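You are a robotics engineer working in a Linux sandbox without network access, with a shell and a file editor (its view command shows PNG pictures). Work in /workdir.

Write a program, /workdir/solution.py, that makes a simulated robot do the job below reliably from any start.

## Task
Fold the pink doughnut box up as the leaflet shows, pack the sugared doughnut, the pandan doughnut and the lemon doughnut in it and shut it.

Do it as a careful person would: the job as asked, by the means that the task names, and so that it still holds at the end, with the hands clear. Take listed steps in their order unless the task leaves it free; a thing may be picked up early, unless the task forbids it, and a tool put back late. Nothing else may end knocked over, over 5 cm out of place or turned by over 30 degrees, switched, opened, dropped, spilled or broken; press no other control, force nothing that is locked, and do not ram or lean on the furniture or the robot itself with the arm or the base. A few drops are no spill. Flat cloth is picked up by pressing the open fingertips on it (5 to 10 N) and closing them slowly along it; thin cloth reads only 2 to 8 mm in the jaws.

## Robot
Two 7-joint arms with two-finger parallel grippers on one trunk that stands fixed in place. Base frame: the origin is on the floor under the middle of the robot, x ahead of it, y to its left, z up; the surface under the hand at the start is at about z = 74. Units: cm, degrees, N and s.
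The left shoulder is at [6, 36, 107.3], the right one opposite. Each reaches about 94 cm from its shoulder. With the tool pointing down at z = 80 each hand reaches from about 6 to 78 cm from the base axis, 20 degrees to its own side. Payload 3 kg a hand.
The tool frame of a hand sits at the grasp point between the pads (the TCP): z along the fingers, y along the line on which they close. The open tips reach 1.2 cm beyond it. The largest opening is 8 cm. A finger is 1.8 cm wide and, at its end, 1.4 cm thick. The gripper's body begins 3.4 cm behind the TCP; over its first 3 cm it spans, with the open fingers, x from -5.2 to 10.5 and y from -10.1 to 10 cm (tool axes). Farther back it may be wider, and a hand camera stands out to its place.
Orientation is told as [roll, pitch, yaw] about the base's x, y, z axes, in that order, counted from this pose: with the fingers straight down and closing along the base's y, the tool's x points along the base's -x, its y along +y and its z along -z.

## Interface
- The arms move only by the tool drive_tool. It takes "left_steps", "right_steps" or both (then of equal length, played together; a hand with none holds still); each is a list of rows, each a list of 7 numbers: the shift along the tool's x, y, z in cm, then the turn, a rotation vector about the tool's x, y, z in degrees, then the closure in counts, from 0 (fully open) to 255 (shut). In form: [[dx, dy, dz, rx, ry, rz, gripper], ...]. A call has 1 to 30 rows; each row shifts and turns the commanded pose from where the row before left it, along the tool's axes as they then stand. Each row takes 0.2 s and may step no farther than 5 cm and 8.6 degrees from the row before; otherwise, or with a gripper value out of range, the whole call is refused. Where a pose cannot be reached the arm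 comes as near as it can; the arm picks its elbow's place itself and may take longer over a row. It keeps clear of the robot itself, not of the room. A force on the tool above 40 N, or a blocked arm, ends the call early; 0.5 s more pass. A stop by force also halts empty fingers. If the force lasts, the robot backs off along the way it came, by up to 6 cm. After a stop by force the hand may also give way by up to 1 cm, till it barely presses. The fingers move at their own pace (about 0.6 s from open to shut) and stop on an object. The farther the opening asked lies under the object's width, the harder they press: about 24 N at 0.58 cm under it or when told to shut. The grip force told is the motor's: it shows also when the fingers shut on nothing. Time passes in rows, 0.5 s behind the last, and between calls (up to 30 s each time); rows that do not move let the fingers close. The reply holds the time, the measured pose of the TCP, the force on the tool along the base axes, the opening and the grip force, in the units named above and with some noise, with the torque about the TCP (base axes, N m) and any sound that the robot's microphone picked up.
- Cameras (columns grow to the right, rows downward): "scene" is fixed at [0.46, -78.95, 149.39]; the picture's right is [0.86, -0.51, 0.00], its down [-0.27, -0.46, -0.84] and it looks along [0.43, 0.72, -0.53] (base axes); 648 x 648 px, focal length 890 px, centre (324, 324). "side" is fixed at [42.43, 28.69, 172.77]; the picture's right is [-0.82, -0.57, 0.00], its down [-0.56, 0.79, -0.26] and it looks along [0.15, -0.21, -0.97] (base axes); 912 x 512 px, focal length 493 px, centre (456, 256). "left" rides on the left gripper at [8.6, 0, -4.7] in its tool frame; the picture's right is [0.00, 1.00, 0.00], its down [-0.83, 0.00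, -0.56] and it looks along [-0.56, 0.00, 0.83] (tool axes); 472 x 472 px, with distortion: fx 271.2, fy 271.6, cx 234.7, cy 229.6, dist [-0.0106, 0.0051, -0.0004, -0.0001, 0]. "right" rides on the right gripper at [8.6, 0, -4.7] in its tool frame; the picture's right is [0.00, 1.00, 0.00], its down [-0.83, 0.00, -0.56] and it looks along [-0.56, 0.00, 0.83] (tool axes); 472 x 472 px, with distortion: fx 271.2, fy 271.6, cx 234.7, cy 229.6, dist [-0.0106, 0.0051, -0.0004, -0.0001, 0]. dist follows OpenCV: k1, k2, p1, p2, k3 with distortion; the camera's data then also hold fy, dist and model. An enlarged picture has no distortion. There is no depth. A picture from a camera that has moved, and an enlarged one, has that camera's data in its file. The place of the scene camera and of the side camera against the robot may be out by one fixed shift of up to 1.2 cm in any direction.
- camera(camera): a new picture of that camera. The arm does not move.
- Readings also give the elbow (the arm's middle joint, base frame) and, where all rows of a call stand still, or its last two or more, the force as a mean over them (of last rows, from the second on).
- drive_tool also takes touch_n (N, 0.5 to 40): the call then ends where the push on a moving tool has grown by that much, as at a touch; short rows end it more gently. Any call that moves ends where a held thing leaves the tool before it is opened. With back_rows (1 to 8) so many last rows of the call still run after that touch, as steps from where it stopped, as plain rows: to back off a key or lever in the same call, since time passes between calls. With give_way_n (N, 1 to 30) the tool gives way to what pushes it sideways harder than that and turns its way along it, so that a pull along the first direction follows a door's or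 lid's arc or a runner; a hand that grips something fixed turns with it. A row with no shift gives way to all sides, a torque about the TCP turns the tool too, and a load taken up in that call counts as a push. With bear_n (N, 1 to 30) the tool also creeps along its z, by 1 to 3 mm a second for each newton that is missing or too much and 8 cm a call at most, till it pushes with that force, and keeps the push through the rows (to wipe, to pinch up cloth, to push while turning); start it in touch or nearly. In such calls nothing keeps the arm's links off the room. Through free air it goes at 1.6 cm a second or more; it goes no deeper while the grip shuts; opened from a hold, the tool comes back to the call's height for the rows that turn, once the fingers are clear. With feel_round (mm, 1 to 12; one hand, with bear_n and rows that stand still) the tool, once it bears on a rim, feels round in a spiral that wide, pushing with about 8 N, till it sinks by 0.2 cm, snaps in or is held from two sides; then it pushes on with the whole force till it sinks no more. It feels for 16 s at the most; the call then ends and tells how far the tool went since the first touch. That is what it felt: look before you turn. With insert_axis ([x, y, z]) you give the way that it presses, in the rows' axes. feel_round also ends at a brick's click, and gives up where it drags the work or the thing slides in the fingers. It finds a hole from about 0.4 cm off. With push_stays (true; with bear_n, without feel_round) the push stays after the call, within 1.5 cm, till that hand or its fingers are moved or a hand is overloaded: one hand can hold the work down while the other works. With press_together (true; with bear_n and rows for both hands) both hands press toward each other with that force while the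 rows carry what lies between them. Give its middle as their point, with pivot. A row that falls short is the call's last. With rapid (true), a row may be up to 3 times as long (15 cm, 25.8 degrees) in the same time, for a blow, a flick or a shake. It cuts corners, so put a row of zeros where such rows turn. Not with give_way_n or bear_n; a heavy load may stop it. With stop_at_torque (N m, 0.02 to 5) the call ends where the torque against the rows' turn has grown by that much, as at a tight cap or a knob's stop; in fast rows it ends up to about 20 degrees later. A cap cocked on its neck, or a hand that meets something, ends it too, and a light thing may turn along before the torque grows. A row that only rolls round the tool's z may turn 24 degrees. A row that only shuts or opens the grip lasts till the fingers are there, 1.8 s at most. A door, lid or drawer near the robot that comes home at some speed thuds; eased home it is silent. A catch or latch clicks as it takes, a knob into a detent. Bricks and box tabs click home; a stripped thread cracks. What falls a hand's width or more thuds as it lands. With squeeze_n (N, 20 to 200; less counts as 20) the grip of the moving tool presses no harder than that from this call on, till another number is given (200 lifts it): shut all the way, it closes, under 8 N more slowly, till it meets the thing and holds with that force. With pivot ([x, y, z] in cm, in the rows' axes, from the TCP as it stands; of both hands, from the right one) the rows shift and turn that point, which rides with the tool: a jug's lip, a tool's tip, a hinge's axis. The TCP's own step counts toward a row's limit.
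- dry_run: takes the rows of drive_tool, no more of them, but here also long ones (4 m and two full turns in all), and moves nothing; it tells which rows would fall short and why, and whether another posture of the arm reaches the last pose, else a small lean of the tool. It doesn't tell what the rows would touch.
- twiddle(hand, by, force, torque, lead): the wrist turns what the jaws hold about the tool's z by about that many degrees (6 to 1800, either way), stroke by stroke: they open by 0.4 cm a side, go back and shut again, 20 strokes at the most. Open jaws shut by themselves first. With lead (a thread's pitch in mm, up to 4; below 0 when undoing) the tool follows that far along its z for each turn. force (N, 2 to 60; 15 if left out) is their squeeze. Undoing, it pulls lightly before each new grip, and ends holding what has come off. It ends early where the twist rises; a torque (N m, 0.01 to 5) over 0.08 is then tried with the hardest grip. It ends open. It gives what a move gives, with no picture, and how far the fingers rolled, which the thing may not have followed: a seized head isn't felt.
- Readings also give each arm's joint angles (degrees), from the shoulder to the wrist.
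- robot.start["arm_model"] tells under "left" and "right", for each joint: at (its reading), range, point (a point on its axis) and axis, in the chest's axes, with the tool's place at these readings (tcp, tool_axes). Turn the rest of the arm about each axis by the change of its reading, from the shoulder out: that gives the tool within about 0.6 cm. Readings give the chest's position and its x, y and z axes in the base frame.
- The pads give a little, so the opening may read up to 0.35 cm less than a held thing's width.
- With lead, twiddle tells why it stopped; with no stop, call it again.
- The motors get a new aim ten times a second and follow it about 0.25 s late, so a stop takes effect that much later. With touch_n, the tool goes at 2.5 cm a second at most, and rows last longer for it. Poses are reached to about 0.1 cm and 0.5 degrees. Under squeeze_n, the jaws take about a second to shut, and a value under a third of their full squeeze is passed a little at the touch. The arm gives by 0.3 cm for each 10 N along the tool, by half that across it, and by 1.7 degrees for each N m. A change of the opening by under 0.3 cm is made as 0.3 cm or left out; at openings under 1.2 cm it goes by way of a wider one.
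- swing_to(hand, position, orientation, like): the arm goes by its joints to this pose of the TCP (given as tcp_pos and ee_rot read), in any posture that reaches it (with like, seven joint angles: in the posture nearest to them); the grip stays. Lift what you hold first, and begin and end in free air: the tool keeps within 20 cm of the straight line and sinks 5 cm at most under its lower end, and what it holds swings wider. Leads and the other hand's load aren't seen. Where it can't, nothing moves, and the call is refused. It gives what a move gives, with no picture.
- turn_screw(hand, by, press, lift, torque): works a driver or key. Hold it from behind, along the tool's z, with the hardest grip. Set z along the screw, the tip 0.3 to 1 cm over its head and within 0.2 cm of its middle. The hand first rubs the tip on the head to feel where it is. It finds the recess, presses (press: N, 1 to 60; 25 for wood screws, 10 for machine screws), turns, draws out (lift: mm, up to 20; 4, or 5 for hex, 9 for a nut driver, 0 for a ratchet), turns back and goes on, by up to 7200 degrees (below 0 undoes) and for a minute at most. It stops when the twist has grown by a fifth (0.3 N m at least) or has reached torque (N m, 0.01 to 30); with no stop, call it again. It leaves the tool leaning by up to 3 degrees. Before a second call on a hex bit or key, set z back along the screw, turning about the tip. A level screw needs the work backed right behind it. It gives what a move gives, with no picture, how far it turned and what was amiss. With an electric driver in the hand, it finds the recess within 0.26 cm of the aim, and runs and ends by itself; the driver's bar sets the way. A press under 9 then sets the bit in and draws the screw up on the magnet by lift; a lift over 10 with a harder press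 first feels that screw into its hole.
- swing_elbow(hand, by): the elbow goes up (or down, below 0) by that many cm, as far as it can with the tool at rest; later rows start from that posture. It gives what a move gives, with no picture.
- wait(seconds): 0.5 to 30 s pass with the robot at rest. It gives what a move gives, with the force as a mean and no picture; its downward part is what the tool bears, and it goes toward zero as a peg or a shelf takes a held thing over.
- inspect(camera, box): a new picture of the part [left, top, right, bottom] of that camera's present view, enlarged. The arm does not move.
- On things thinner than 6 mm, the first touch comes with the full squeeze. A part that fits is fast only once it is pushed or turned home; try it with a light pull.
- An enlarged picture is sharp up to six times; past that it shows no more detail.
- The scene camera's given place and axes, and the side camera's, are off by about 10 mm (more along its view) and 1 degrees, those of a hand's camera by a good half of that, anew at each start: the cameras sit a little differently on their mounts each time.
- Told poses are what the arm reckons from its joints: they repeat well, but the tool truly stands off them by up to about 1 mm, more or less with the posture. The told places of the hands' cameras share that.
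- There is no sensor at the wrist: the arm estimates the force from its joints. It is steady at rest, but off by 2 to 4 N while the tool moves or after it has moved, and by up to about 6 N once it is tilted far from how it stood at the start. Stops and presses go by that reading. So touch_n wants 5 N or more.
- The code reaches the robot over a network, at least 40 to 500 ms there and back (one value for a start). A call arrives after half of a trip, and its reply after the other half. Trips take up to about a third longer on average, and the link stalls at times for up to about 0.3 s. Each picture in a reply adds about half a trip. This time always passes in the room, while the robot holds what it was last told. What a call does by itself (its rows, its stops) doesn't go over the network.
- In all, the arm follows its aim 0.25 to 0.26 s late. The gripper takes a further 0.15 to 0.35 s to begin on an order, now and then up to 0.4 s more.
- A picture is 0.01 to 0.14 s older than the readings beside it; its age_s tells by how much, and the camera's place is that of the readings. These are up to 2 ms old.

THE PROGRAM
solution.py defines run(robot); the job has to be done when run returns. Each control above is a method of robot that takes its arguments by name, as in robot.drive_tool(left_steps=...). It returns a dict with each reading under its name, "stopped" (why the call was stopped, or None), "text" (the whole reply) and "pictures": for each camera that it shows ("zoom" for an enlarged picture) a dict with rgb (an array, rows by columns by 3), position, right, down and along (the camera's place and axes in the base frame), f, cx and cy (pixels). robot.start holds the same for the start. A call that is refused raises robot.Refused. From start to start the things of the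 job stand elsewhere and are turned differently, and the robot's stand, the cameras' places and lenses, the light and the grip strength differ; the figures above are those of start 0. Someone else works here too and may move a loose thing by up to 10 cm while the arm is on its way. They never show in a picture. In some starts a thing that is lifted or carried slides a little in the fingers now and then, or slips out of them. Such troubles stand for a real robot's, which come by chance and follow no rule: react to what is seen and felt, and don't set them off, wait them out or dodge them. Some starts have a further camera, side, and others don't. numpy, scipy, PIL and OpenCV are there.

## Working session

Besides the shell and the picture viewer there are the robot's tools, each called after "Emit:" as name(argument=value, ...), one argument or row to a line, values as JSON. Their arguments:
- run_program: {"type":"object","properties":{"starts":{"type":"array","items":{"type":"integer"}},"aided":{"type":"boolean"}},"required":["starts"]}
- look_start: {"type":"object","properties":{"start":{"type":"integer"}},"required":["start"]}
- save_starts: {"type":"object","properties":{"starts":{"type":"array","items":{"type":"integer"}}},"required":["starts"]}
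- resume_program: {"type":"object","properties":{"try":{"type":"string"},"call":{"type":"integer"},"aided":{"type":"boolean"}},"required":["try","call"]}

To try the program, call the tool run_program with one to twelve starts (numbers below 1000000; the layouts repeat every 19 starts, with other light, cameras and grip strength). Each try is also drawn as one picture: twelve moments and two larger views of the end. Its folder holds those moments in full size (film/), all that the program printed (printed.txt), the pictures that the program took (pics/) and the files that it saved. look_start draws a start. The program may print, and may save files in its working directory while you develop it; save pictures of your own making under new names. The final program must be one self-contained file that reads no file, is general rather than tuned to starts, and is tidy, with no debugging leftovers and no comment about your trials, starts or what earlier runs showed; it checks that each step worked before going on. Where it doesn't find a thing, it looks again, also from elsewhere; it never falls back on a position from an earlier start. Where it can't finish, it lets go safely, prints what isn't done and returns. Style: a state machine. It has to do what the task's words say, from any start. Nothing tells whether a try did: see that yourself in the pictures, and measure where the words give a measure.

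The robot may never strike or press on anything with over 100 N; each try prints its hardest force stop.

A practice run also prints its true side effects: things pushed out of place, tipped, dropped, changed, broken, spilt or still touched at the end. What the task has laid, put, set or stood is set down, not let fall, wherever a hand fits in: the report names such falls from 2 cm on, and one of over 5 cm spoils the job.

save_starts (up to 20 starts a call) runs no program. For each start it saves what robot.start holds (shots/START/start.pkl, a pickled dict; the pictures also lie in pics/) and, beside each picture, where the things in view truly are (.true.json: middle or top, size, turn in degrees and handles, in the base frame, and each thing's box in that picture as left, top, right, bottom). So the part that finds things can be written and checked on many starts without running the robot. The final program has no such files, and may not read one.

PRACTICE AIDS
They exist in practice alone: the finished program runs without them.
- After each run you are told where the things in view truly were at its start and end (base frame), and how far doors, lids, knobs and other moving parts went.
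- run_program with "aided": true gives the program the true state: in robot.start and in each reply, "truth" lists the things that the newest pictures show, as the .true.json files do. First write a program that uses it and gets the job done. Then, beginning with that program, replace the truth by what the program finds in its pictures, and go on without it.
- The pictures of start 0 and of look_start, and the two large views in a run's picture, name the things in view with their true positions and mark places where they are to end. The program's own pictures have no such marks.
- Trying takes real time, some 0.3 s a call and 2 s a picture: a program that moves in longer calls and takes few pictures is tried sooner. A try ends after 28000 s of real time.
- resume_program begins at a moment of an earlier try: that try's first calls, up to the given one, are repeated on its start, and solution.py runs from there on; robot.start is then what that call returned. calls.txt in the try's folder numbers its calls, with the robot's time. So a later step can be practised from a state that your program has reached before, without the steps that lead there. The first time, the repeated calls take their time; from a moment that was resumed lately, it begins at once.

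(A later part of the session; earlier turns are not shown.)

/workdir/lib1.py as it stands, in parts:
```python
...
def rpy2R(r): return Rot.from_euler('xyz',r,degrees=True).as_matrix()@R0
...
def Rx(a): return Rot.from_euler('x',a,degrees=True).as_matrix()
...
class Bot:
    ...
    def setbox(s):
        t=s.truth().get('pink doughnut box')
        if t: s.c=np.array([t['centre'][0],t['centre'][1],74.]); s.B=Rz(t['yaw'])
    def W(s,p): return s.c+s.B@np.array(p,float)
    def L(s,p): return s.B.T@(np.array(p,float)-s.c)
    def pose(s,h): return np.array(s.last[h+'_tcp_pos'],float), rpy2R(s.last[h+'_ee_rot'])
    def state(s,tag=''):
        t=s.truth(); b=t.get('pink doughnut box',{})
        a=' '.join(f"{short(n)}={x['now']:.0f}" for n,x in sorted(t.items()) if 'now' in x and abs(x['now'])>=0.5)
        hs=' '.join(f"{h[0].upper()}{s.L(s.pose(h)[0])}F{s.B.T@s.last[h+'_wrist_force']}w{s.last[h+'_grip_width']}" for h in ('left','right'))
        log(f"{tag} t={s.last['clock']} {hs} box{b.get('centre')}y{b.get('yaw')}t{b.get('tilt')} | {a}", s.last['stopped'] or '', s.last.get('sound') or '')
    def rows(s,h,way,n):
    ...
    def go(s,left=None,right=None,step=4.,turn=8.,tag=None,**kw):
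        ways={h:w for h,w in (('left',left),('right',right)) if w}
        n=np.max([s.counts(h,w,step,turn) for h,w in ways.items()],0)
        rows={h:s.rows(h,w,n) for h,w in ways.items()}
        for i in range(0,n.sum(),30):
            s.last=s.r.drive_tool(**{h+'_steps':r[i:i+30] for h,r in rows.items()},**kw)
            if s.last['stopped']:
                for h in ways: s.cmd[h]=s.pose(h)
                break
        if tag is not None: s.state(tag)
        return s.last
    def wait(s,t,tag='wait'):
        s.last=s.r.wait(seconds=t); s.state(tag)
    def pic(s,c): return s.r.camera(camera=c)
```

View /workdir/pics/m.png

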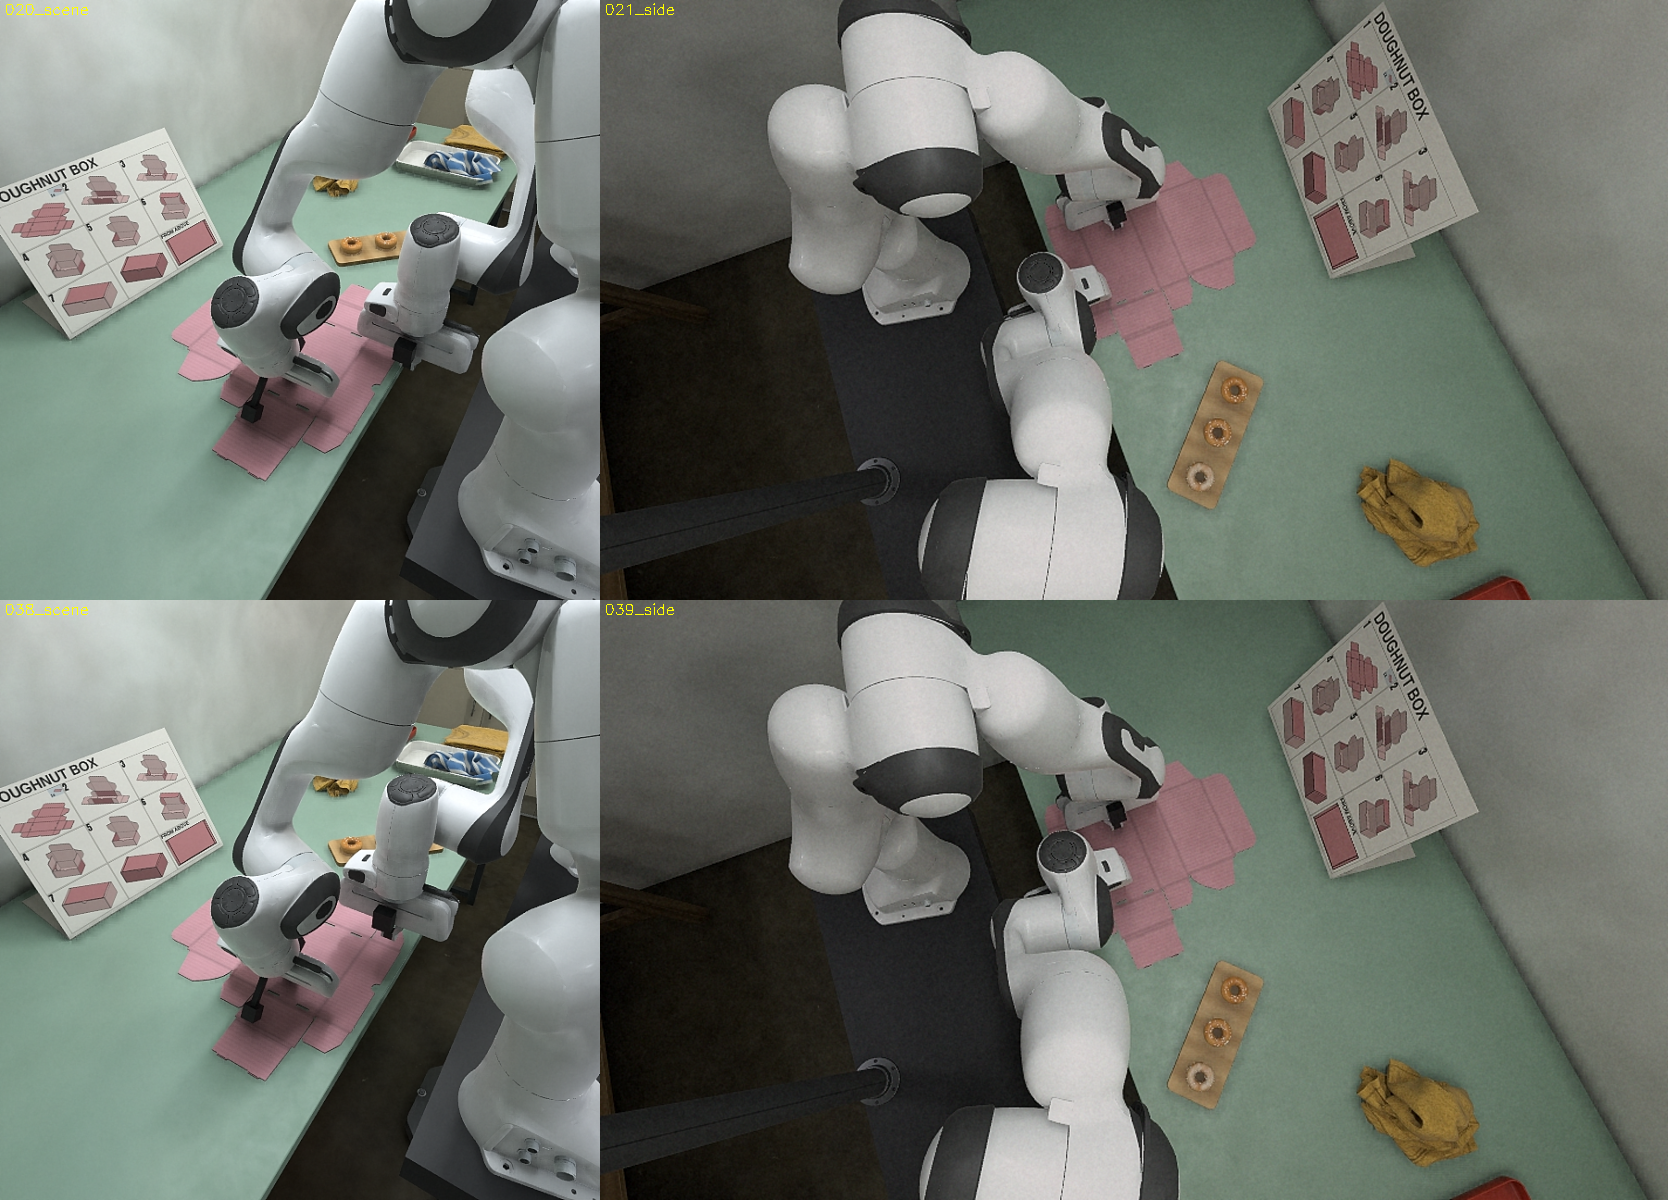

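```bash
cd /workdir && python3 - <<'EOF'
s=open('lib1.py').read()
s=s.replace("""                for h in ways: s.cmd[h]=s.pose(h)""","""                for h in s.cmd: s.cmd[h]=s.pose(h)""")
s=s.replace("s.last['stopped'] or ''","(s.last['stopped'] or '')[:70]")
s=s.replace("""s.last.get('sound') or '')""","""' '.join(f'{k}:{v}' for k,v in s.last.items() if 'sound' in k or 'hear' in k))""")
s=s.replace("""hs=' '.join(f"{h[0].upper()}{s.L(s.pose(h)[0])}F{s.B.T@s.last[h+'_wrist_force']}w{s.last[h+'_grip_width']}" for h in ('left','right'))""",
"""f=lambda v,k:','.join(f'{x:.{k}f}' for x in v)
        hs=' '.join(f"{h[0].upper()}({f(s.L(s.pose(h)[0]),2)})F({f(s.B.T@s.last[h+'_wrist_force'],0)})w{s.last[h+'_grip_width']:.1f}" for h in ('left','right'))""")
s=s.replace("""box{b.get('centre')}y{b.get('yaw')}t{b.get('tilt')}""","""box({f(s.L(b['centre']),1) if b else ''})y{b.get('yaw')}t{b.get('tilt')}""")
open('lib1.py','w').write(s)
EOF
cat lib1.py > solution.py; cat >> solution.py <<'EOF'
def run(robot):
    b=Bot(robot); W=b.W; b.state('start')
    RL=Rx(-25)@rpy2R([0,0,-90])
    RR=rpy2R([0,0,90])
    b.go(left=[(W([-6,2,10]),RL,255)],right=[(W([8,-14,15]),RR,255)])
    b.go(left=[(W([-6,2,2.5]),RL)],right=[(W([8,-14.0,2.5]),RR)])
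    z=1.22
    b.go(right=[(W([8,-14,z]),RR)]*3,tag='level')
    for y in (-13.4,-13.2,-13.0,-12.8,-12.6):
        b.go(right=[(W([8,y,z]),RR)]*2,tag=f'push {y}')
    b.go(left=[(W([-6,2,1.4]),RL)]*3,step=0.3,tag='press')
    y0=-12.3
    b.go(right=[(W([8,y0,z]),RR)]*2,tag=f'push')
    r=6.5
    for a in (3,6,10,15,20,30,45,60):
        b.go(right=[(W([8,y0+r-r*np.cos(np.radians(a)),z+r*np.sin(np.radians(a))]),RR)],step=0.2,tag=f'arc {a}')
EOF
```

```text
(no output)
```

Emit:
run_program(
  starts=[5],
  aided=true,
)

```text
start 5: the program ran to its end; ended at 32 s after 18 calls; force stops 0; side effects: donut box is still touched; picture: runs/007_start5/film.png
truly, at the start (base frame, cm): pink doughnut box middle [43.1, 25.9, 74.1], turned -90.0 degrees; sugared doughnut middle [41.5, -21.7, 76.3], turned -46.0 degrees; pink doughnut box inside top [43.5, 25.9, 74.3], turned -90.0 degrees; pandan doughnut middle [47.8, -15.5, 76.3], turned -46.0 degrees; lemon doughnut middle [54.1, -9.4, 76.3], turned -46.0 degrees; pink doughnut box front wall middle [34.2, 25.8, 74.1], turned to 0.0 degrees (shut 90.0, open 0.0); pink doughnut box back wall middle [52.0, 25.9, 74.1], turned to -0.0 degrees (shut 90.0, open 0.0); pink doughnut box left outer wall middle [43.0, 40.0, 74.1], turned to -0.0 degrees (shut 90.0, open 0.0); serving board middle [47.8, -15.5, 74.6], turned -46.0 degrees; pink doughnut box left front ear middle [34.3, 38.8, 74.1], turned to -0.0 degrees (shut 90.0, open 0.0); pink doughnut box left back ear middle [51.8, 38.9, 74.1], turned to 0.0 degrees (shut 90.0, open 0.0); pink doughnut box left wall top middle [43.0, 43.5, 74.1], turned to 0.0 degrees (shut 90.0, open 0.0); pink doughnut box right outer wall middle [43.2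, 11.8, 74.1], turned to -0.0 degrees (shut 90.0, open 0.0); pink doughnut box left inner wall middle [43.0, 47.1, 74.1], turned to 0.0 degrees (shut 90.0, open 0.0); pink doughnut box right front ear middle [34.4, 12.8, 74.1], turned to -0.0 degrees (shut 90.0, open 0.0); pink doughnut box lid middle [60.7, 25.9, 74.1], turned to -0.0 degrees (shut 90.0, open 0.0)
truly, at the end (base frame, cm): pink doughnut box middle [43.9, 25.9, 74.1], turned -88.0 degrees; sugared doughnut middle [41.5, -21.7, 76.3], turned -46.0 degrees; pink doughnut box inside top [44.3, 25.9, 74.3], turned -88.0 degrees; pandan doughnut middle [47.8, -15.5, 76.3], turned -46.0 degrees; lemon doughnut middle [54.1, -9.4, 76.3], turned -46.0 degrees; pink doughnut box left outer wall middle [43.5, 40.0, 74.1], turned to 0.0 degrees (shut 90.0, open 0.0); pink doughnut box right front ear middle [35.5, 12.7, 74.2], turned to 0.0 degrees (shut 90.0, open 0.0); pink doughnut box back wall middle [52.8, 26.2, 74.1], turned to 0.0 degrees (shut 90.0, open 0.0); pink doughnut box left back ear middle [52.3, 39.2, 74.2], turned to 0.0 degrees (shut 90.0, open 0.0); pink doughnut box front wall middle [35.0, 25.7, 74.2], turned to 0.5 degrees (shut 90.0, open 0.0); pink doughnut box left wall top middle [43.4, 43.6, 74.2], turned to -0.0 degrees (shut 90.0, open 0.0); pink doughnut box left front ear middle [34.8, 38.7, 74.2], turned to 0.0 degrees (shut 90.0, open 0.0); pink doughnut box right outer wall middle [44.3, 11.8, 74.2], turned to 0.0 degrees (shut 90.0, open 0.0); pink doughnut box left inner wall middle [43.3, 47.1, 74.2], turned to -0.0 degrees (shut 90.0, open 0.0); pink doughnut box right wall top middle [44.4, 8.2, 74.2], turned to -0.0 degrees (shut 90.0, open 0.0); pink doughnut box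 lid middle [61.5, 26.4, 74.2], turned to -0.0 degrees (shut 90.0, open 0.0)
truly, parts that move: pink doughnut box front wall turns from 90 (shut) to 0 (open) degrees: 0 at the start, 0 to 4.9 on the way, 0.5 at the end; pink doughnut box back wall turns from 90 (shut) to 0 (open) degrees: -0 at the start, -0 to -0 on the way, 0 at the end; pink doughnut box left outer wall turns from 90 (shut) to 0 (open) degrees: -0 at the start, -0 to -0 on the way, 0 at the end; pink doughnut box left front ear turns from 90 (shut) to 0 (open) degrees: -0 at the start, -0 to -0 on the way, 0 at the end; pink doughnut box left back ear turns from 90 (shut) to 0 (open) degrees: 0 at the start, 0 to 0 on the way, 0 at the end; pink doughnut box left wall top turns from 90 (shut) to 0 (open) degrees: 0 at the start, 0 to 0 on the way, -0 at the end; pink doughnut box right outer wall turns from 90 (shut) to 0 (open) degrees: -0 at the start, -0 to -0 on the way, 0 at the end; pink doughnut box left inner wall turns from 90 (shut) to 0 (open) degrees: 0 at the start, 0 to 0 on the way, -0 at the end
```

```bash
cd /workdir && D=$(ls -d runs/* | tail -1); cat $D/log.txt
```

```text
start t=0.0 L(-3.05,-0.66,33.60)F(0,0,0)w8.0 R(46.25,19.53,32.66)F(0,0,0)w8.0 box(0.0,0.0,0.1)y-90.0t0 |   
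level t=6.9 L(-5.92,2.01,2.52)F(-2,-0,-1)w0.0 R(7.99,-14.04,1.29)F(-1,-1,0)w0.0 box(0.0,0.0,0.1)y-90.0t0 |   
push -13.4 t=8.2 L(-5.92,2.01,2.52)F(-2,-0,-1)w0.0 R(8.03,-13.49,1.28)F(0,-3,-1)w0.0 box(0.0,0.0,0.1)y-90.0t0 |   
push -13.2 t=9.5 L(-5.92,2.01,2.52)F(-2,-0,-0)w0.0 R(8.03,-13.27,1.28)F(1,-3,-1)w0.0 box(0.1,0.1,0.1)y-90.0t0 |   
push -13.0 t=10.8 L(-5.92,2.01,2.52)F(-2,-0,-0)w0.0 R(7.99,-13.03,1.28)F(0,-3,-1)w0.0 box(0.0,0.3,0.2)y-89.0t0 |   
push -12.8 t=12.1 L(-5.92,2.01,2.52)F(-2,-0,-0)w0.0 R(7.99,-12.86,1.30)F(0,-2,-1)w0.0 box(0.0,0.5,0.2)y-89.0t0 |   
push -12.6 t=13.4 L(-5.92,2.01,2.52)F(-2,-0,-0)w0.0 R(8.05,-12.67,1.29)F(0,-2,-1)w0.0 box(0.0,0.6,0.2)y-89.0t0 |   
press t=15.4 L(-5.94,1.98,1.77)F(-2,-2,11)w0.0 R(8.06,-12.69,1.30)F(0,-2,-1)w0.0 box(0.0,0.6,0.1)y-89.0t0 |   
push t=16.7 L(-5.97,2.02,1.77)F(-2,-1,11)w0.0 R(8.04,-12.53,1.32)F(1,-5,-0)w0.0 box(0.0,0.7,0.1)y-89.0t0 |   
arc 3 t=18.0 L(-5.96,2.06,1.76)F(-3,0,10)w0.0 R(8.04,-12.47,1.56)F(2,-3,-1)w0.0 box(0.0,0.7,0.1)y-89.0t0 | front=2  
arc 6 t=19.3 L(-5.96,2.07,1.76)F(-3,-0,10)w0.0 R(8.04,-12.45,1.89)F(2,-3,-3)w0.0 box(0.0,0.7,0.1)y-89.0t0 | front=5  
arc 10 t=20.9 L(-5.96,2.08,1.76)F(-3,0,10)w0.0 R(7.99,-12.30,2.41)F(-0,-0,-2)w0.0 box(0.0,0.8,0.1)y-88.0t0 | front=0  
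arc 15 t=22.4 L(-5.96,2.08,1.76)F(-3,-0,10)w0.0 R(7.98,-12.18,2.95)F(-1,1,-1)w0.0 box(0.0,0.8,0.1)y-88.0t0 | front=0  
arc 20 t=23.9 L(-5.96,2.08,1.76)F(-3,-0,11)w0.0 R(7.99,-11.94,3.51)F(-1,-0,0)w0.0 box(0.0,0.8,0.1)y-88.0t0 | front=0  
arc 30 t=25.9 L(-5.96,2.08,1.76)F(-3,-0,10)w0.0 R(8.02,-11.48,4.51)F(0,1,-1)w0.0 box(0.0,0.8,0.1)y-88.0t0 | front=0  
arc 45 t=28.6 L(-5.96,2.08,1.76)F(-3,-0,10)w0.0 R(8.03,-10.54,5.81)F(-1,-1,-0)w0.0 box(0.0,0.8,0.1)y-88.0t0 | front=0  
arc 60 t=31.3 L(-5.96,2.08,1.76)F(-3,0,10)w0.0 R(7.99,-9.15,6.85)F(2,-2,1)w0.0 box(0.0,0.8,0.1)y-88.0t0 | front=0  
```

```bash
cd /workdir && cat >> lib1.py <<'EOF'
def sind(a): return np.sin(np.radians(a))
def cosd(a): return np.cos(np.radians(a))
def G(w): return int(round(255*(1-w/8)))
def tool(b,z,y):
    z=np.array(z,float); z/=np.linalg.norm(z); y=np.array(y,float); y-=z*(y@z); y/=np.linalg.norm(y)
    return b.B@np.column_stack([np.cross(y,z),y,z])
def at(b,p,R,off=(0,0,0),g=None):
    q=b.W(p)-R@np.array(off,float)
    return (q,R) if g is None else (q,R,g)
EOF
cat lib1.py > solution.py; cat >> solution.py <<'EOF'
def run(robot):
    b=Bot(robot); W=b.W; b.state('start')
    RL=tool(b,[sind(25),0,-cosd(25)],[0,1,0])
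    def RR(t): return tool(b,[0,sind(t),-cosd(t)],[0,-1,0])
    off=(0,2.5,1.25); X=6
    b.go(left=[(W([-6,0,10]),RL,0)],right=[at(b,[X,-13,12],RR(4),off,G(5))])
    b.go(left=[(W([-6,0,2.5]),RL)],right=[at(b,[X,-12.8,1.5],RR(4),off)])
    b.go(left=[(W([-6,0,1.2]),RL)]*3,step=0.3,tag='press')
    b.go(right=[at(b,[X,-12.8,0.05],RR(4),off)]*3,step=0.4,tag='level')
    for y in (-12.3,-12.1,-11.9):
        b.go(right=[at(b,[X,y,0.05],RR(4),off)]*2,tag=f'push {y}')
    def arc(a,r,t): return at(b,[X,-5.65-r*cosd(a),0.05+r*sind(a)],RR(t),off)
    for a,r,t in ((3,6.22,4),(6,6.2,4),(10,6.15,8),(15,6.1,14),(20,6.05,20),(30,5.9,30),(35,5,30)):
        b.go(right=[arc(a,r,t)],step=0.2,tag=f'arc {a}')
    def arc2(a,r,t): return at(b,[X,-5.65-r*cosd(a)-0.15*sind(a),0.13+r*sind(a)-0.15*cosd(a)],RR(t),off)
    def tl(a): return min(30,80-a)
    cur=35
    for top in (45,60,90,110,130):
        b.go(right=[arc2(a,5.3,tl(a)) for a in np.arange(cur+5,top+1,5)],step=1,tag=f'to {top}')
        cur=max(15,top-65)
        b.go(right=[arc2(a,5.3,tl(a)) for a in np.arange(top-5,cur-1,-5)],step=1,tag=f'back {cur}')
        b.wait(3)
    b.wait(20)
    b.pic('scene')
EOF
```

```text
(no output)
```

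Emit:
run_program(
  starts=[5],
  aided=true,
)

```text
start 5: the program ran to its end; ended at 100 s after 31 calls; force stops 1, the hardest at 47 N; side effects: donut box is still touched; picture: runs/008_start5/film.png
truly, at the start (base frame, cm): pink doughnut box middle [43.1, 25.9, 74.1], turned -90.0 degrees; sugared doughnut middle [41.5, -21.7, 76.3], turned -46.0 degrees; pink doughnut box inside top [43.5, 25.9, 74.3], turned -90.0 degrees; pandan doughnut middle [47.8, -15.5, 76.3], turned -46.0 degrees; lemon doughnut middle [54.1, -9.4, 76.3], turned -46.0 degrees; pink doughnut box front wall middle [34.2, 25.8, 74.1], turned to 0.0 degrees (shut 90.0, open 0.0); pink doughnut box back wall middle [52.0, 25.9, 74.1], turned to -0.0 degrees (shut 90.0, open 0.0); pink doughnut box left outer wall middle [43.0, 40.0, 74.1], turned to -0.0 degrees (shut 90.0, open 0.0); serving board middle [47.8, -15.5, 74.6], turned -46.0 degrees; pink doughnut box left front ear middle [34.3, 38.8, 74.1], turned to -0.0 degrees (shut 90.0, open 0.0); pink doughnut box left back ear middle [51.8, 38.9, 74.1], turned to 0.0 degrees (shut 90.0, open 0.0); pink doughnut box left wall top middle [43.0, 43.5, 74.1], turned to 0.0 degrees (shut 90.0, open 0.0); pink doughnut box right outer wall middle [43.2, 11.8, 74.1], turned to -0.0 degrees (shut 90.0, open 0.0); pink doughnut box left inner wall middle [43.0, 47.1, 74.1], turned to 0.0 degrees (shut 90.0, open 0.0); pink doughnut box right front ear middle [34.4, 12.8, 74.1], turned to -0.0 degrees (shut 90.0, open 0.0); pink doughnut box lid middle [60.7, 25.9, 74.1], turned to -0.0 degrees (shut 90.0, open 0.0)
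truly, at the end (base frame, cm): pink doughnut box middle [43.3, 25.9, 74.1], turned -89.0 degrees; sugared doughnut middle [41.5, -21.7, 76.3], turned -46.0 degrees; pink doughnut box inside top [43.7, 25.9, 74.3], turned -89.0 degrees; pandan doughnut middle [47.8, -15.5, 76.3], turned -46.0 degrees; lemon doughnut middle [54.1, -9.4, 76.3], turned -46.0 degrees; pink doughnut box left outer wall middle [43.1, 40.0, 74.2], turned to 0.2 degrees (shut 90.0, open 0.0); pink doughnut box front wall middle [34.4, 25.8, 74.2], turned to 1.2 degrees (shut 90.0, open 0.0); pink doughnut box right front ear middle [34.7, 12.8, 74.2], turned to -0.0 degrees (shut 90.0, open 0.0); pink doughnut box back wall middle [52.2, 26.0, 74.1], turned to -0.0 degrees (shut 90.0, open 0.0); pink doughnut box left back ear middle [51.8, 39.0, 74.2], turned to 0.3 degrees (shut 90.0, open 0.0); pink doughnut box left front ear middle [34.3, 38.8, 74.2], turned to 0.0 degrees (shut 90.0, open 0.0); pink doughnut box left wall top middle [43.0, 43.6, 74.2], turned to -0.0 degrees (shut 90.0, open 0.0); pink doughnut box right outer wall middle [43.4, 11.8, 74.1], turned to 0.0 degrees (shut 90.0, open 0.0); pink doughnut box right wall top middle [43.5, 8.2, 74.2], turned to -0.0 degrees (shut 90.0, open 0.0); pink doughnut box left inner wall middle [43.0, 47.1, 74.2], turned to -0.0 degrees (shut 90.0, open 0.0); pink doughnut box right inner wall middle [43.5, 4.7, 74.2], turned to 0.0 degrees (shut 90.0, open 0.0)
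truly, parts that move: pink doughnut box front wall turns from 90 (shut) to 0 (open) degrees: 0 at the start, 0 to 1.7 on the way, 1.2 at the end; pink doughnut box back wall turns from 90 (shut) to 0 (open) degrees: -0 at the start, -0 to -0 on the way, -0 at the end; pink doughnut box left outer wall turns from 90 (shut) to 0 (open) degrees: -0 at the start, -0 to 0.3 on the way, 0.2 at the end; pink doughnut box left front ear turns from 90 (shut) to 0 (open) degrees: -0 at the start, -0 to -0 on the way, 0 at the end; pink doughnut box left back ear turns from 90 (shut) to 0 (open) degrees: 0 at the start, 0 to 0.3 on the way, 0.3 at the end; pink doughnut box left wall top turns from 90 (shut) to 0 (open) degrees: 0 at the start, 0 to 0 on the way, -0 at the end; pink doughnut box right outer wall turns from 90 (shut) to 0 (open) degrees: -0 at the start, -0 to -0 on the way, 0 at the end; pink doughnut box left inner wall turns from 90 (shut) to 0 (open) degrees: 0 at the start, 0 to 0 on the way, -0 at the end
```

```bash
cd /workdir && D=$(ls -d runs/* | tail -1); cat $D/log.txt
```

```text
start t=0.0 L(-3.05,-0.66,33.60)F(0,0,0)w8.0 R(46.25,19.53,32.66)F(0,0,0)w8.0 box(0.0,0.0,0.1)y-90.0t0 |   
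press t=7.7 L(-5.97,-0.01,1.76)F(-1,-4,19)w8.0 R(6.03,-10.44,2.92)F(2,-1,1)w5.0 box(0.0,0.0,0.1)y-90.0t0 |   
level t=9.8 L(-5.97,-0.01,1.76)F(-1,-3,19)w8.0 R(6.03,-10.49,1.49)F(2,0,2)w5.0 box(0.0,0.0,0.1)y-90.0t0 |   
push -12.3 t=11.0 L(-5.97,-0.01,1.76)F(-1,-3,19)w8.0 R(6.05,-9.95,1.51)F(2,-1,2)w5.0 box(0.0,0.0,0.1)y-90.0t0 |   
push -12.1 t=12.3 L(-5.97,-0.01,1.76)F(-1,-3,19)w8.0 R(6.06,-9.89,1.52)F(3,-4,2)w5.0 box(0.0,0.0,0.1)y-90.0t0 |   
push -11.9 t=13.6 L(-5.97,0.00,1.76)F(-1,-3,19)w8.0 R(5.98,-9.61,1.54)F(2,-4,1)w5.0 box(0.0,0.0,0.1)y-90.0t0 |   
arc 3 t=14.9 L(-5.97,0.02,1.76)F(-1,-2,19)w8.0 R(6.02,-9.56,1.72)F(3,-3,-2)w5.0 box(0.0,0.0,0.1)y-90.0t0 | front=2  
arc 6 t=16.3 L(-5.97,0.03,1.76)F(-1,-2,19)w8.0 R(5.98,-9.49,2.14)F(1,-1,-1)w5.0 box(0.0,0.0,0.1)y-90.0t0 | front=1  
arc 10 t=17.8 L(-5.97,0.03,1.76)F(-1,-2,18)w8.0 R(6.04,-9.44,2.72)F(1,0,1)w5.0 box(0.0,0.0,0.1)y-90.0t0 | front=1  
arc 15 t=19.7 L(-5.97,0.03,1.76)F(-1,-2,19)w8.0 R(6.03,-9.50,3.44)F(2,0,-3)w5.0 box(0.0,0.0,0.1)y-90.0t0 | front=1  
arc 20 t=21.4 L(-5.97,0.03,1.76)F(-2,-2,18)w8.0 R(6.04,-9.43,4.18)F(-1,-1,-2)w5.0 box(0.0,0.0,0.1)y-90.0t0 | front=1  
arc 30 t=23.5 L(-5.97,0.03,1.76)F(-1,-2,19)w8.0 R(6.00,-9.29,5.40)F(-1,1,-1)w5.0 box(0.0,0.0,0.1)y-90.0t0 | front=1  
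arc 35 t=25.6 L(-5.97,0.04,1.76)F(-1,-2,19)w8.0 R(6.00,-8.28,5.16)F(-0,-1,-2)w5.0 box(0.0,0.0,0.1)y-90.0t0 | front=1  
to 45 t=26.9 L(-5.97,0.04,1.76)F(-2,-2,19)w8.0 R(6.04,-8.04,6.10)F(-0,-1,0)w5.0 box(0.0,0.1,0.1)y-90.0t0 | front=1  
back 15 t=29.0 L(-5.97,0.04,1.76)F(-1,-2,19)w8.0 R(5.98,-9.33,3.66)F(-1,0,0)w5.0 box(0.0,0.1,0.1)y-90.0t0 | front=1  
wait t=33.0 L(-5.98,0.04,1.76)F(-1,-2,19)w8.0 R(5.97,-9.34,3.67)F(-2,0,-0)w5.0 box(0.0,0.1,0.1)y-90.0t0 | front=1  
to 60 t=35.9 L(-6.00,0.05,1.73)F(-1,-1,19)w8.0 R(6.02,-6.53,6.68)F(-0,-0,-2)w5.0 box(0.0,0.1,0.1)y-90.0t0 | front=1  
back 15 t=38.6 L(-6.00,0.05,1.73)F(-1,-2,19)w8.0 R(5.98,-9.30,3.72)F(-0,-1,-2)w5.0 box(0.0,0.1,0.1)y-90.0t0 | front=1  
wait t=42.5 L(-6.00,0.05,1.73)F(-1,-2,19)w8.0 R(6.01,-9.31,3.70)F(-1,-1,-2)w5.0 box(0.0,0.1,0.1)y-90.0t0 | front=1  
to 90 t=46.5 L(-6.00,0.05,1.73)F(-1,-1,18)w8.0 R(6.04,-3.20,6.23)F(0,-1,0)w5.0 box(0.0,0.1,0.1)y-90.0t0 | front=1  
back 25 t=50.0 L(-6.00,0.06,1.73)F(-1,-2,19)w8.0 R(6.03,-9.01,4.59)F(-1,-0,-1)w5.0 box(0.0,0.1,0.1)y-90.0t0 | front=1  
wait t=53.9 L(-6.00,0.06,1.73)F(-2,-2,19)w8.0 R(6.03,-9.02,4.51)F(-1,-1,-1)w5.0 box(0.0,0.1,0.1)y-90.0t0 | front=1  
to 110 t=58.4 L(-6.00,0.06,1.73)F(-2,-1,18)w8.0 R(6.02,-1.21,4.93)F(1,1,-0)w5.0 box(0.0,0.1,0.1)y-90.0t0 | front=1  
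back 45 t=61.9 L(-6.00,0.06,1.73)F(-1,-1,18)w8.0 R(6.04,-8.02,6.14)F(-1,0,-1)w5.0 box(0.0,0.1,0.1)y-90.0t0 | front=1  
wait t=65.8 L(-6.00,0.07,1.73)F(-1,-1,18)w8.0 R(6.05,-8.00,6.13)F(-1,0,-1)w5.0 box(0.0,0.1,0.1)y-90.0t0 | front=1  
to 130 t=70.2 L(-6.09,0.26,1.77)F(-2,2,3)w8.0 R(5.50,0.61,4.57)F(0,0,2)w5.0 box(0.0,0.2,0.1)y-89.0t0 | front=1 stopped in row 17 (right hand): the force on the tool passed its limit 
back 65 t=74.0 L(-6.08,0.18,1.77)F(-2,1,3)w8.0 R(6.14,-6.10,6.84)F(0,-1,-0)w5.0 box(0.0,0.2,0.1)y-89.0t0 | front=1  
wait t=77.9 L(-6.08,0.18,1.77)F(-2,1,3)w8.0 R(6.12,-6.06,6.85)F(0,-1,0)w5.0 box(0.0,0.2,0.1)y-89.0t0 | front=1  
wait t=98.8 L(-6.08,0.17,1.77)F(-2,0,3)w8.0 R(6.12,-6.06,6.85)F(0,-1,0)w5.0 box(0.0,0.2,0.1)y-89.0t0 | front=1  
```

```bash
cd /workdir && cat lib1.py > solution.py; cat >> solution.py <<'EOF'
def run(robot):
    b=Bot(robot); W=b.W
    RL=tool(b,[sind(25),0,-cosd(25)],[0,1,0])
    def RR(t): return tool(b,[0,sind(t),-cosd(t)],[0,-1,0])
    X=5
    b.go(left=[(W([-5,0,10]),RL,0)],right=[(W([X,-13,12]),RR(0),0)])
    b.go(left=[(W([-5,0,2.5]),RL)])
    b.go(left=[(W([-5,0,1.0]),RL)]*3,step=0.3,tag='press')
    for name,g,off,t,z0,i0,i1 in (('pad',0,(0,4,1.25),2.2,-0.1,0.4,0.7),('pad2',0,(0,4,1.25),2.2,-0.05,0.7,1.0),('outer',255,(0,-1.2,1.25),0,-0.05,0.4,0.7),('outer4',255,(0,-1.2,1.25),2.5,0.05,0.5,0.8)):
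        b.setbox()
        b.go(right=[at(b,[X,-13,4],RR(t),off,g),at(b,[X,-12.6,1],RR(t),off,g)])
        b.go(right=[at(b,[X,-12.6,z0],RR(t),off)]*2+[at(b,[X,-12.15+i0,z0],RR(t),off)]*2,step=0.3,tag=name)
        def arc(a,r,t): return at(b,[X,-5.65-r*cosd(a),z0+r*sind(a)],RR(t),off)
        b.go(right=[arc(a,6.5-i0-(i1-i0)*a/24,t+a*0.5) for a in range(3,25,3)],step=1,tag='  arc 24')
        b.wait(2,'  wait')
        b.go(right=[at(b,[X,-14,3],RR(t),off)],tag='  released')
        b.wait(5,'  wait')
        # flatten
        b.go(right=[at(b,[X,-14,7],RR(t),off,255),(W([X,-10.5,7]),RR(0)),(W([X,-10.5,1.5]),RR(0)),(W([X,-10.5,5]),RR(0))],step=2,tag='  flat')
EOF
```

```text
(no output)
```

Emit:
run_program(
  starts=[5],
  aided=true,
)

```text
start 5: the program ran to its end; ended at 86 s after 31 calls; force stops 1, the hardest at 40 N; side effects: donut box is still touched; donut box front is still touched; picture: runs/009_start5/film.png
truly, at the start (base frame, cm): pink doughnut box middle [43.1, 25.9, 74.1], turned -90.0 degrees; sugared doughnut middle [41.5, -21.7, 76.3], turned -46.0 degrees; pink doughnut box inside top [43.5, 25.9, 74.3], turned -90.0 degrees; pandan doughnut middle [47.8, -15.5, 76.3], turned -46.0 degrees; lemon doughnut middle [54.1, -9.4, 76.3], turned -46.0 degrees; pink doughnut box front wall middle [34.2, 25.8, 74.1], turned to 0.0 degrees (shut 90.0, open 0.0); pink doughnut box back wall middle [52.0, 25.9, 74.1], turned to -0.0 degrees (shut 90.0, open 0.0); pink doughnut box left outer wall middle [43.0, 40.0, 74.1], turned to -0.0 degrees (shut 90.0, open 0.0); serving board middle [47.8, -15.5, 74.6], turned -46.0 degrees; pink doughnut box left front ear middle [34.3, 38.8, 74.1], turned to -0.0 degrees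 (shut 90.0, open 0.0); pink doughnut box left back ear middle [51.8, 38.9, 74.1], turned to 0.0 degrees (shut 90.0, open 0.0); pink doughnut box left wall top middle [43.0, 43.5, 74.1], turned to 0.0 degrees (shut 90.0, open 0.0); pink doughnut box right outer wall middle [43.2, 11.8, 74.1], turned to -0.0 degrees (shut 90.0, open 0.0); pink doughnut box left inner wall middle [43.0, 47.1, 74.1], turned to 0.0 degrees (shut 90.0, open 0.0); pink doughnut box right front ear middle [34.4, 12.8, 74.1], turned to -0.0 degrees (shut 90.0, open 0.0); pink doughnut box lid middle [60.7, 25.9, 74.1], turned to -0.0 degrees (shut 90.0, open 0.0)
truly, at the end (base frame, cm): pink doughnut box middle [44.8, 26.4, 74.1], turned -84.0 degrees; sugared doughnut middle [41.5, -21.7, 76.3], turned -46.0 degrees; pink doughnut box inside top [45.2, 26.4, 74.3], turned -84.0 degrees; pandan doughnut middle [47.8, -15.5, 76.3], turned -46.0 degrees; lemon doughnut middle [54.1, -9.4, 76.3], turned -46.0 degrees; pink doughnut box front wall middle [35.9, 25.5, 74.2], turned to 0.4 degrees (shut 90.0, open 0.0); pink doughnut box left outer wall middle [43.4, 40.4, 74.2], turned to 0.0 degrees (shut 90.0, open 0.0); pink doughnut box right front ear middle [37.3, 12.6, 74.2], turned to 0.0 degrees (shut 90.0, open 0.0); pink doughnut box back wall middle [53.6, 27.2, 74.1], turned to 0.0 degrees (shut 90.0, open 0.0); pink doughnut box left front ear middle [34.8, 38.4, 74.2], turned to 0.0 degrees (shut 90.0, open 0.0); pink doughnut box left back ear middle [52.2, 40.2, 74.2], turned to 0.0 degrees (shut 90.0, open 0.0); pink doughnut box left wall top middle [43.0, 44.0, 74.2], turned to -0.0 degrees (shut 90.0, open 0.0); pink doughnut box right outer wall middle [46.2, 12.3, 74.1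], turned to 0.0 degrees (shut 90.0, open 0.0); pink doughnut box left inner wall middle [42.7, 47.5, 74.2], turned to -0.0 degrees (shut 90.0, open 0.0); pink doughnut box right wall top middle [46.5, 8.8, 74.2], turned to -0.0 degrees (shut 90.0, open 0.0); pink doughnut box lid middle [62.3, 28.1, 74.1], turned to -0.0 degrees (shut 90.0, open 0.0)
truly, parts that move: pink doughnut box front wall turns from 90 (shut) to 0 (open) degrees: 0 at the start, 0 to 0.6 on the way, 0.4 at the end; pink doughnut box back wall turns from 90 (shut) to 0 (open) degrees: -0 at the start, -0 to -0 on the way, 0 at the end; pink doughnut box left outer wall turns from 90 (shut) to 0 (open) degrees: -0 at the start, -0 to 0.1 on the way, 0 at the end; pink doughnut box left front ear turns from 90 (shut) to 0 (open) degrees: -0 at the start, -0 to -0 on the way, 0 at the end; pink doughnut box left back ear turns from 90 (shut) to 0 (open) degrees: 0 at the start, 0 to 0 on the way, 0 at the end; pink doughnut box left wall top turns from 90 (shut) to 0 (open) degrees: 0 at the start, 0 to 0 on the way, -0 at the end; pink doughnut box right outer wall turns from 90 (shut) to 0 (open) degrees: -0 at the start, -0 to -0 on the way, 0 at the end; pink doughnut box left inner wall turns from 90 (shut) to 0 (open) degrees: 0 at the start, 0 to 0 on the way, -0 at the end
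```

```bash
cd /workdir && D=$(ls -d runs/* | tail -1); cat $D/log.txt
```

```text
press t=7.3 L(-4.96,-0.03,1.74)F(-2,-4,23)w8.0 R(5.04,-13.14,12.06)F(0,-2,1)w8.0 box(0.0,0.0,0.1)y-90.0t0 |   
pad t=12.3 L(-4.96,-0.02,1.74)F(-2,-3,23)w8.0 R(4.94,-8.11,1.45)F(2,-6,6)w8.0 box(0.0,0.0,0.1)y-90.0t0 |   
  arc 24 t=14.8 L(-4.97,0.10,1.73)F(-2,-0,22)w8.0 R(5.01,-7.50,4.43)F(-1,0,0)w8.0 box(0.0,0.2,0.1)y-89.0t0 |   
  wait t=17.7 L(-4.97,0.10,1.73)F(-2,-0,22)w8.0 R(4.99,-7.51,4.44)F(-1,0,-0)w8.0 box(0.0,0.2,0.1)y-89.0t0 |   
  released t=19.1 L(-4.97,0.10,1.73)F(-2,-0,22)w8.0 R(4.97,-10.17,4.39)F(0,1,-1)w8.0 box(0.0,0.2,0.1)y-89.0t0 |   
  wait t=25.0 L(-4.97,0.11,1.73)F(-2,-0,22)w8.0 R(4.97,-10.17,4.39)F(1,2,-1)w8.0 box(0.0,0.2,0.1)y-89.0t0 |   
  flat t=27.5 L(-4.97,0.11,1.73)F(-2,-0,22)w8.0 R(5.06,-10.59,4.95)F(0,-1,-2)w0.0 box(0.0,0.2,0.1)y-89.0t0 |   
pad2 t=31.8 L(-4.98,0.03,1.73)F(-3,1,21)w8.0 R(4.98,-8.00,1.45)F(2,-10,4)w8.0 box(0.0,0.1,0.1)y-89.0t0 |   
  arc 24 t=33.9 L(-4.99,0.16,1.80)F(-2,-0,0)w8.0 R(5.08,-7.85,2.75)F(0,1,-0)w8.0 box(-0.1,0.5,0.2)y-87.0t0 |  stopped in row 6 (left hand): the force on the tool passed its limit a 
  wait t=36.8 L(-5.01,0.17,1.77)F(-1,0,1)w8.0 R(5.02,-7.85,2.79)F(0,0,0)w8.0 box(-0.1,0.5,0.1)y-87.0t0 |   
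  released t=37.9 L(-5.03,0.17,1.78)F(-3,0,2)w8.0 R(5.02,-10.12,4.48)F(-1,-1,-2)w8.0 box(-0.1,0.5,0.2)y-87.0t0 |   
  wait t=43.8 L(-5.03,0.16,1.77)F(-2,0,1)w8.0 R(4.99,-10.08,4.42)F(-1,-2,-2)w8.0 box(-0.1,0.5,0.1)y-87.0t0 |   
  flat t=46.4 L(-5.02,0.16,1.78)F(-2,0,1)w8.0 R(5.02,-10.49,5.01)F(-0,-1,-0)w0.0 box(-0.1,0.5,0.1)y-87.0t0 |   
outer t=50.4 L(-4.95,-0.16,1.77)F(-2,-0,1)w8.0 R(4.92,-13.04,1.29)F(-0,-3,1)w0.0 box(-0.1,0.3,0.1)y-86.0t0 |   
  arc 24 t=52.9 L(-4.95,-0.17,1.78)F(-3,-0,1)w8.0 R(4.93,-12.38,3.40)F(1,-1,-0)w0.0 box(-0.2,0.5,0.1)y-86.0t0 |   
  wait t=55.8 L(-4.95,-0.16,1.77)F(-2,-0,1)w8.0 R(4.95,-12.36,3.38)F(1,-0,-0)w0.0 box(-0.2,0.5,0.1)y-86.0t0 |   
  released t=57.1 L(-4.95,-0.17,1.78)F(-3,-0,1)w8.0 R(4.98,-15.22,4.29)F(0,-0,-1)w0.0 box(-0.2,0.5,0.1)y-86.0t0 |   
  wait t=63.0 L(-4.95,-0.16,1.77)F(-3,-0,1)w8.0 R(4.97,-15.20,4.28)F(0,-0,-0)w0.0 box(-0.2,0.5,0.1)y-86.0t0 |   
  flat t=66.0 L(-4.95,-0.17,1.78)F(-3,-1,1)w8.0 R(4.95,-10.54,5.05)F(0,-1,0)w0.0 box(-0.2,0.5,0.1)y-86.0t0 |   
outer4 t=70.2 L(-4.79,-0.61,1.77)F(-3,1,2)w8.0 R(5.01,-12.94,1.35)F(1,-3,0)w0.0 box(-0.1,0.4,0.1)y-85.0t0 |   
  arc 24 t=72.7 L(-4.78,-0.65,1.77)F(-2,0,2)w8.0 R(4.94,-12.30,3.36)F(-1,-0,0)w0.0 box(-0.2,0.5,0.1)y-84.0t0 | front=1  
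  wait t=75.6 L(-4.78,-0.65,1.77)F(-2,0,3)w8.0 R(4.94,-12.31,3.34)F(-1,-1,-0)w0.0 box(-0.2,0.5,0.1)y-84.0t0 | front=1  
  released t=77.1 L(-4.78,-0.65,1.77)F(-2,-0,3)w8.0 R(4.99,-15.23,4.31)F(0,0,-2)w0.0 box(-0.2,0.5,0.1)y-84.0t0 | front=1  
  wait t=83.0 L(-4.78,-0.65,1.77)F(-2,-0,3)w8.0 R(4.98,-15.23,4.30)F(0,0,-2)w0.0 box(-0.2,0.5,0.1)y-84.0t0 | front=1  
  flat t=85.9 L(-4.80,-0.67,1.76)F(-3,-1,3)w8.0 R(5.01,-10.46,5.05)F(-0,-1,0)w0.0 box(-0.2,0.5,0.1)y-84.0t0 |   
```

```bash
cd /workdir && cat >> lib1.py <<'EOF'
def zoom(b,cam,P,half=40):
    p,R=b.pose(cam); c=p+R@np.array([8.6,0,-4.7]); d=R.T@(b.W(P)-c)
    z=d@[-0.563,0,0.826]; u=234.7+271*d[1]/z; v=229.6+271*(d@[-0.826,0,-0.563])/z
    u=np.clip(u,half,471-half); v=np.clip(v,half,471-half)
    return b.r.inspect(camera=cam,box=[int(u-half),int(v-half),int(u+half),int(v+half)])
EOF
cat lib1.py > solution.py; cat >> solution.py <<'EOF'
def run(robot):
    b=Bot(robot); W=b.W
    RL=tool(b,[sind(25),0,-cosd(25)],[0,1,0])
    def RR(t): return tool(b,[0,sind(t),-cosd(t)],[0,-1,0])
    X=5
    b.go(left=[(W([-5,0,10]),RL,0)],right=[(W([X,-13,12]),RR(0),0)])
    b.go(left=[(W([-5,0,2.5]),RL)])
    b.go(left=[(W([-5,0,1.3]),RL)]*3,step=0.3,tag='press')
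    for name,g,off,t,z0,i0 in (('pad',0,(0,4,1.25),2.2,0.0,0.35),('outer',255,(0,-1.2,1.25),0,0.0,0.35)):
        b.setbox()
        b.go(right=[at(b,[X,-13,4],RR(t),off,g),at(b,[X,-12.6,1],RR(t),off,g)])
        b.go(right=[at(b,[X,-12.6,z0],RR(t),off)]*2,step=0.3,tag=name); zoom(b,'right',[X,-12.15,0.3])
        b.go(right=[at(b,[X,-12.15+i0,z0],RR(t),off)]*2,step=0.3,tag=name); zoom(b,'right',[X,-12.15,0.3])
        for z in (0.12,0.24,0.4,0.6):
            b.go(right=[at(b,[X,-12.15+i0+z*0.2,z],RR(t),off)],tag=f' z{z}'); zoom(b,'right',[X,-12.15,0.3])
        b.go(right=[at(b,[X,-14,3],RR(t),off)],tag='  released')
EOF
```

```text
(no output)
```

Emit:
run_program(
  starts=[5],
  aided=true,
)

```text
start 5: the program ran to its end; ended at 36 s after 31 calls; force stops 0; side effects: donut box is still touched; picture: runs/010_start5/film.png
truly, at the start (base frame, cm): pink doughnut box middle [43.1, 25.9, 74.1], turned -90.0 degrees; sugared doughnut middle [41.5, -21.7, 76.3], turned -46.0 degrees; pink doughnut box inside top [43.5, 25.9, 74.3], turned -90.0 degrees; pandan doughnut middle [47.8, -15.5, 76.3], turned -46.0 degrees; lemon doughnut middle [54.1, -9.4, 76.3], turned -46.0 degrees; pink doughnut box front wall middle [34.2, 25.8, 74.1], turned to 0.0 degrees (shut 90.0, open 0.0); pink doughnut box back wall middle [52.0, 25.9, 74.1], turned to -0.0 degrees (shut 90.0, open 0.0); pink doughnut box left outer wall middle [43.0, 40.0, 74.1], turned to -0.0 degrees (shut 90.0, open 0.0); serving board middle [47.8, -15.5, 74.6], turned -46.0 degrees; pink doughnut box left front ear middle [34.3, 38.8, 74.1], turned to -0.0 degrees (shut 90.0, open 0.0); pink doughnut box left back ear middle [51.8, 38.9, 74.1], turned to 0.0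 degrees (shut 90.0, open 0.0); pink doughnut box left wall top middle [43.0, 43.5, 74.1], turned to 0.0 degrees (shut 90.0, open 0.0); pink doughnut box right outer wall middle [43.2, 11.8, 74.1], turned to -0.0 degrees (shut 90.0, open 0.0); pink doughnut box left inner wall middle [43.0, 47.1, 74.1], turned to 0.0 degrees (shut 90.0, open 0.0); pink doughnut box right front ear middle [34.4, 12.8, 74.1], turned to -0.0 degrees (shut 90.0, open 0.0); pink doughnut box lid middle [60.7, 25.9, 74.1], turned to -0.0 degrees (shut 90.0, open 0.0)
truly, at the end (base frame, cm): pink doughnut box middle [43.3, 25.9, 74.1], turned -89.0 degrees; sugared doughnut middle [41.5, -21.7, 76.3], turned -46.0 degrees; pink doughnut box inside top [43.7, 25.9, 74.3], turned -89.0 degrees; pandan doughnut middle [47.8, -15.5, 76.3], turned -46.0 degrees; lemon doughnut middle [54.1, -9.4, 76.3], turned -46.0 degrees; pink doughnut box left outer wall middle [43.1, 40.0, 74.2], turned to 0.0 degrees (shut 90.0, open 0.0); pink doughnut box front wall middle [34.4, 25.8, 74.2], turned to 0.6 degrees (shut 90.0, open 0.0); pink doughnut box back wall middle [52.2, 26.0, 74.1], turned to 0.0 degrees (shut 90.0, open 0.0); pink doughnut box right front ear middle [34.8, 12.8, 74.2], turned to 0.0 degrees (shut 90.0, open 0.0); pink doughnut box left back ear middle [51.9, 39.0, 74.2], turned to 0.0 degrees (shut 90.0, open 0.0); pink doughnut box left front ear middle [34.3, 38.8, 74.2], turned to 0.0 degrees (shut 90.0, open 0.0); pink doughnut box left wall top middle [43.0, 43.6, 74.2], turned to -0.0 degrees (shut 90.0, open 0.0); pink doughnut box left inner wall middle [43.0, 47.1, 74.2], turned to -0.0 degrees (shut 90.0, open 0.0); pink doughnut box right outer wall middle [43.5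, 11.8, 74.1], turned to 0.0 degrees (shut 90.0, open 0.0); pink doughnut box lid middle [61.0, 26.2, 74.2], turned to -0.0 degrees (shut 90.0, open 0.0); pink doughnut box left lid wing middle [60.8, 38.3, 74.2], turned to 0.0 degrees (shut 90.0, open 0.0)
truly, parts that move: pink doughnut box front wall turns from 90 (shut) to 0 (open) degrees: 0 at the start, 0 to 4 on the way, 0.6 at the end; pink doughnut box back wall turns from 90 (shut) to 0 (open) degrees: -0 at the start, -0 to -0 on the way, 0 at the end; pink doughnut box left outer wall turns from 90 (shut) to 0 (open) degrees: -0 at the start, -0 to -0 on the way, 0 at the end; pink doughnut box left front ear turns from 90 (shut) to 0 (open) degrees: -0 at the start, -0 to -0 on the way, 0 at the end; pink doughnut box left back ear turns from 90 (shut) to 0 (open) degrees: 0 at the start, 0 to 0 on the way, 0 at the end; pink doughnut box left wall top turns from 90 (shut) to 0 (open) degrees: 0 at the start, 0 to 0 on the way, -0 at the end; pink doughnut box right outer wall turns from 90 (shut) to 0 (open) degrees: -0 at the start, -0 to -0 on the way, 0 at the end; pink doughnut box left inner wall turns from 90 (shut) to 0 (open) degrees: 0 at the start, 0 to 0 on the way, -0 at the end
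```

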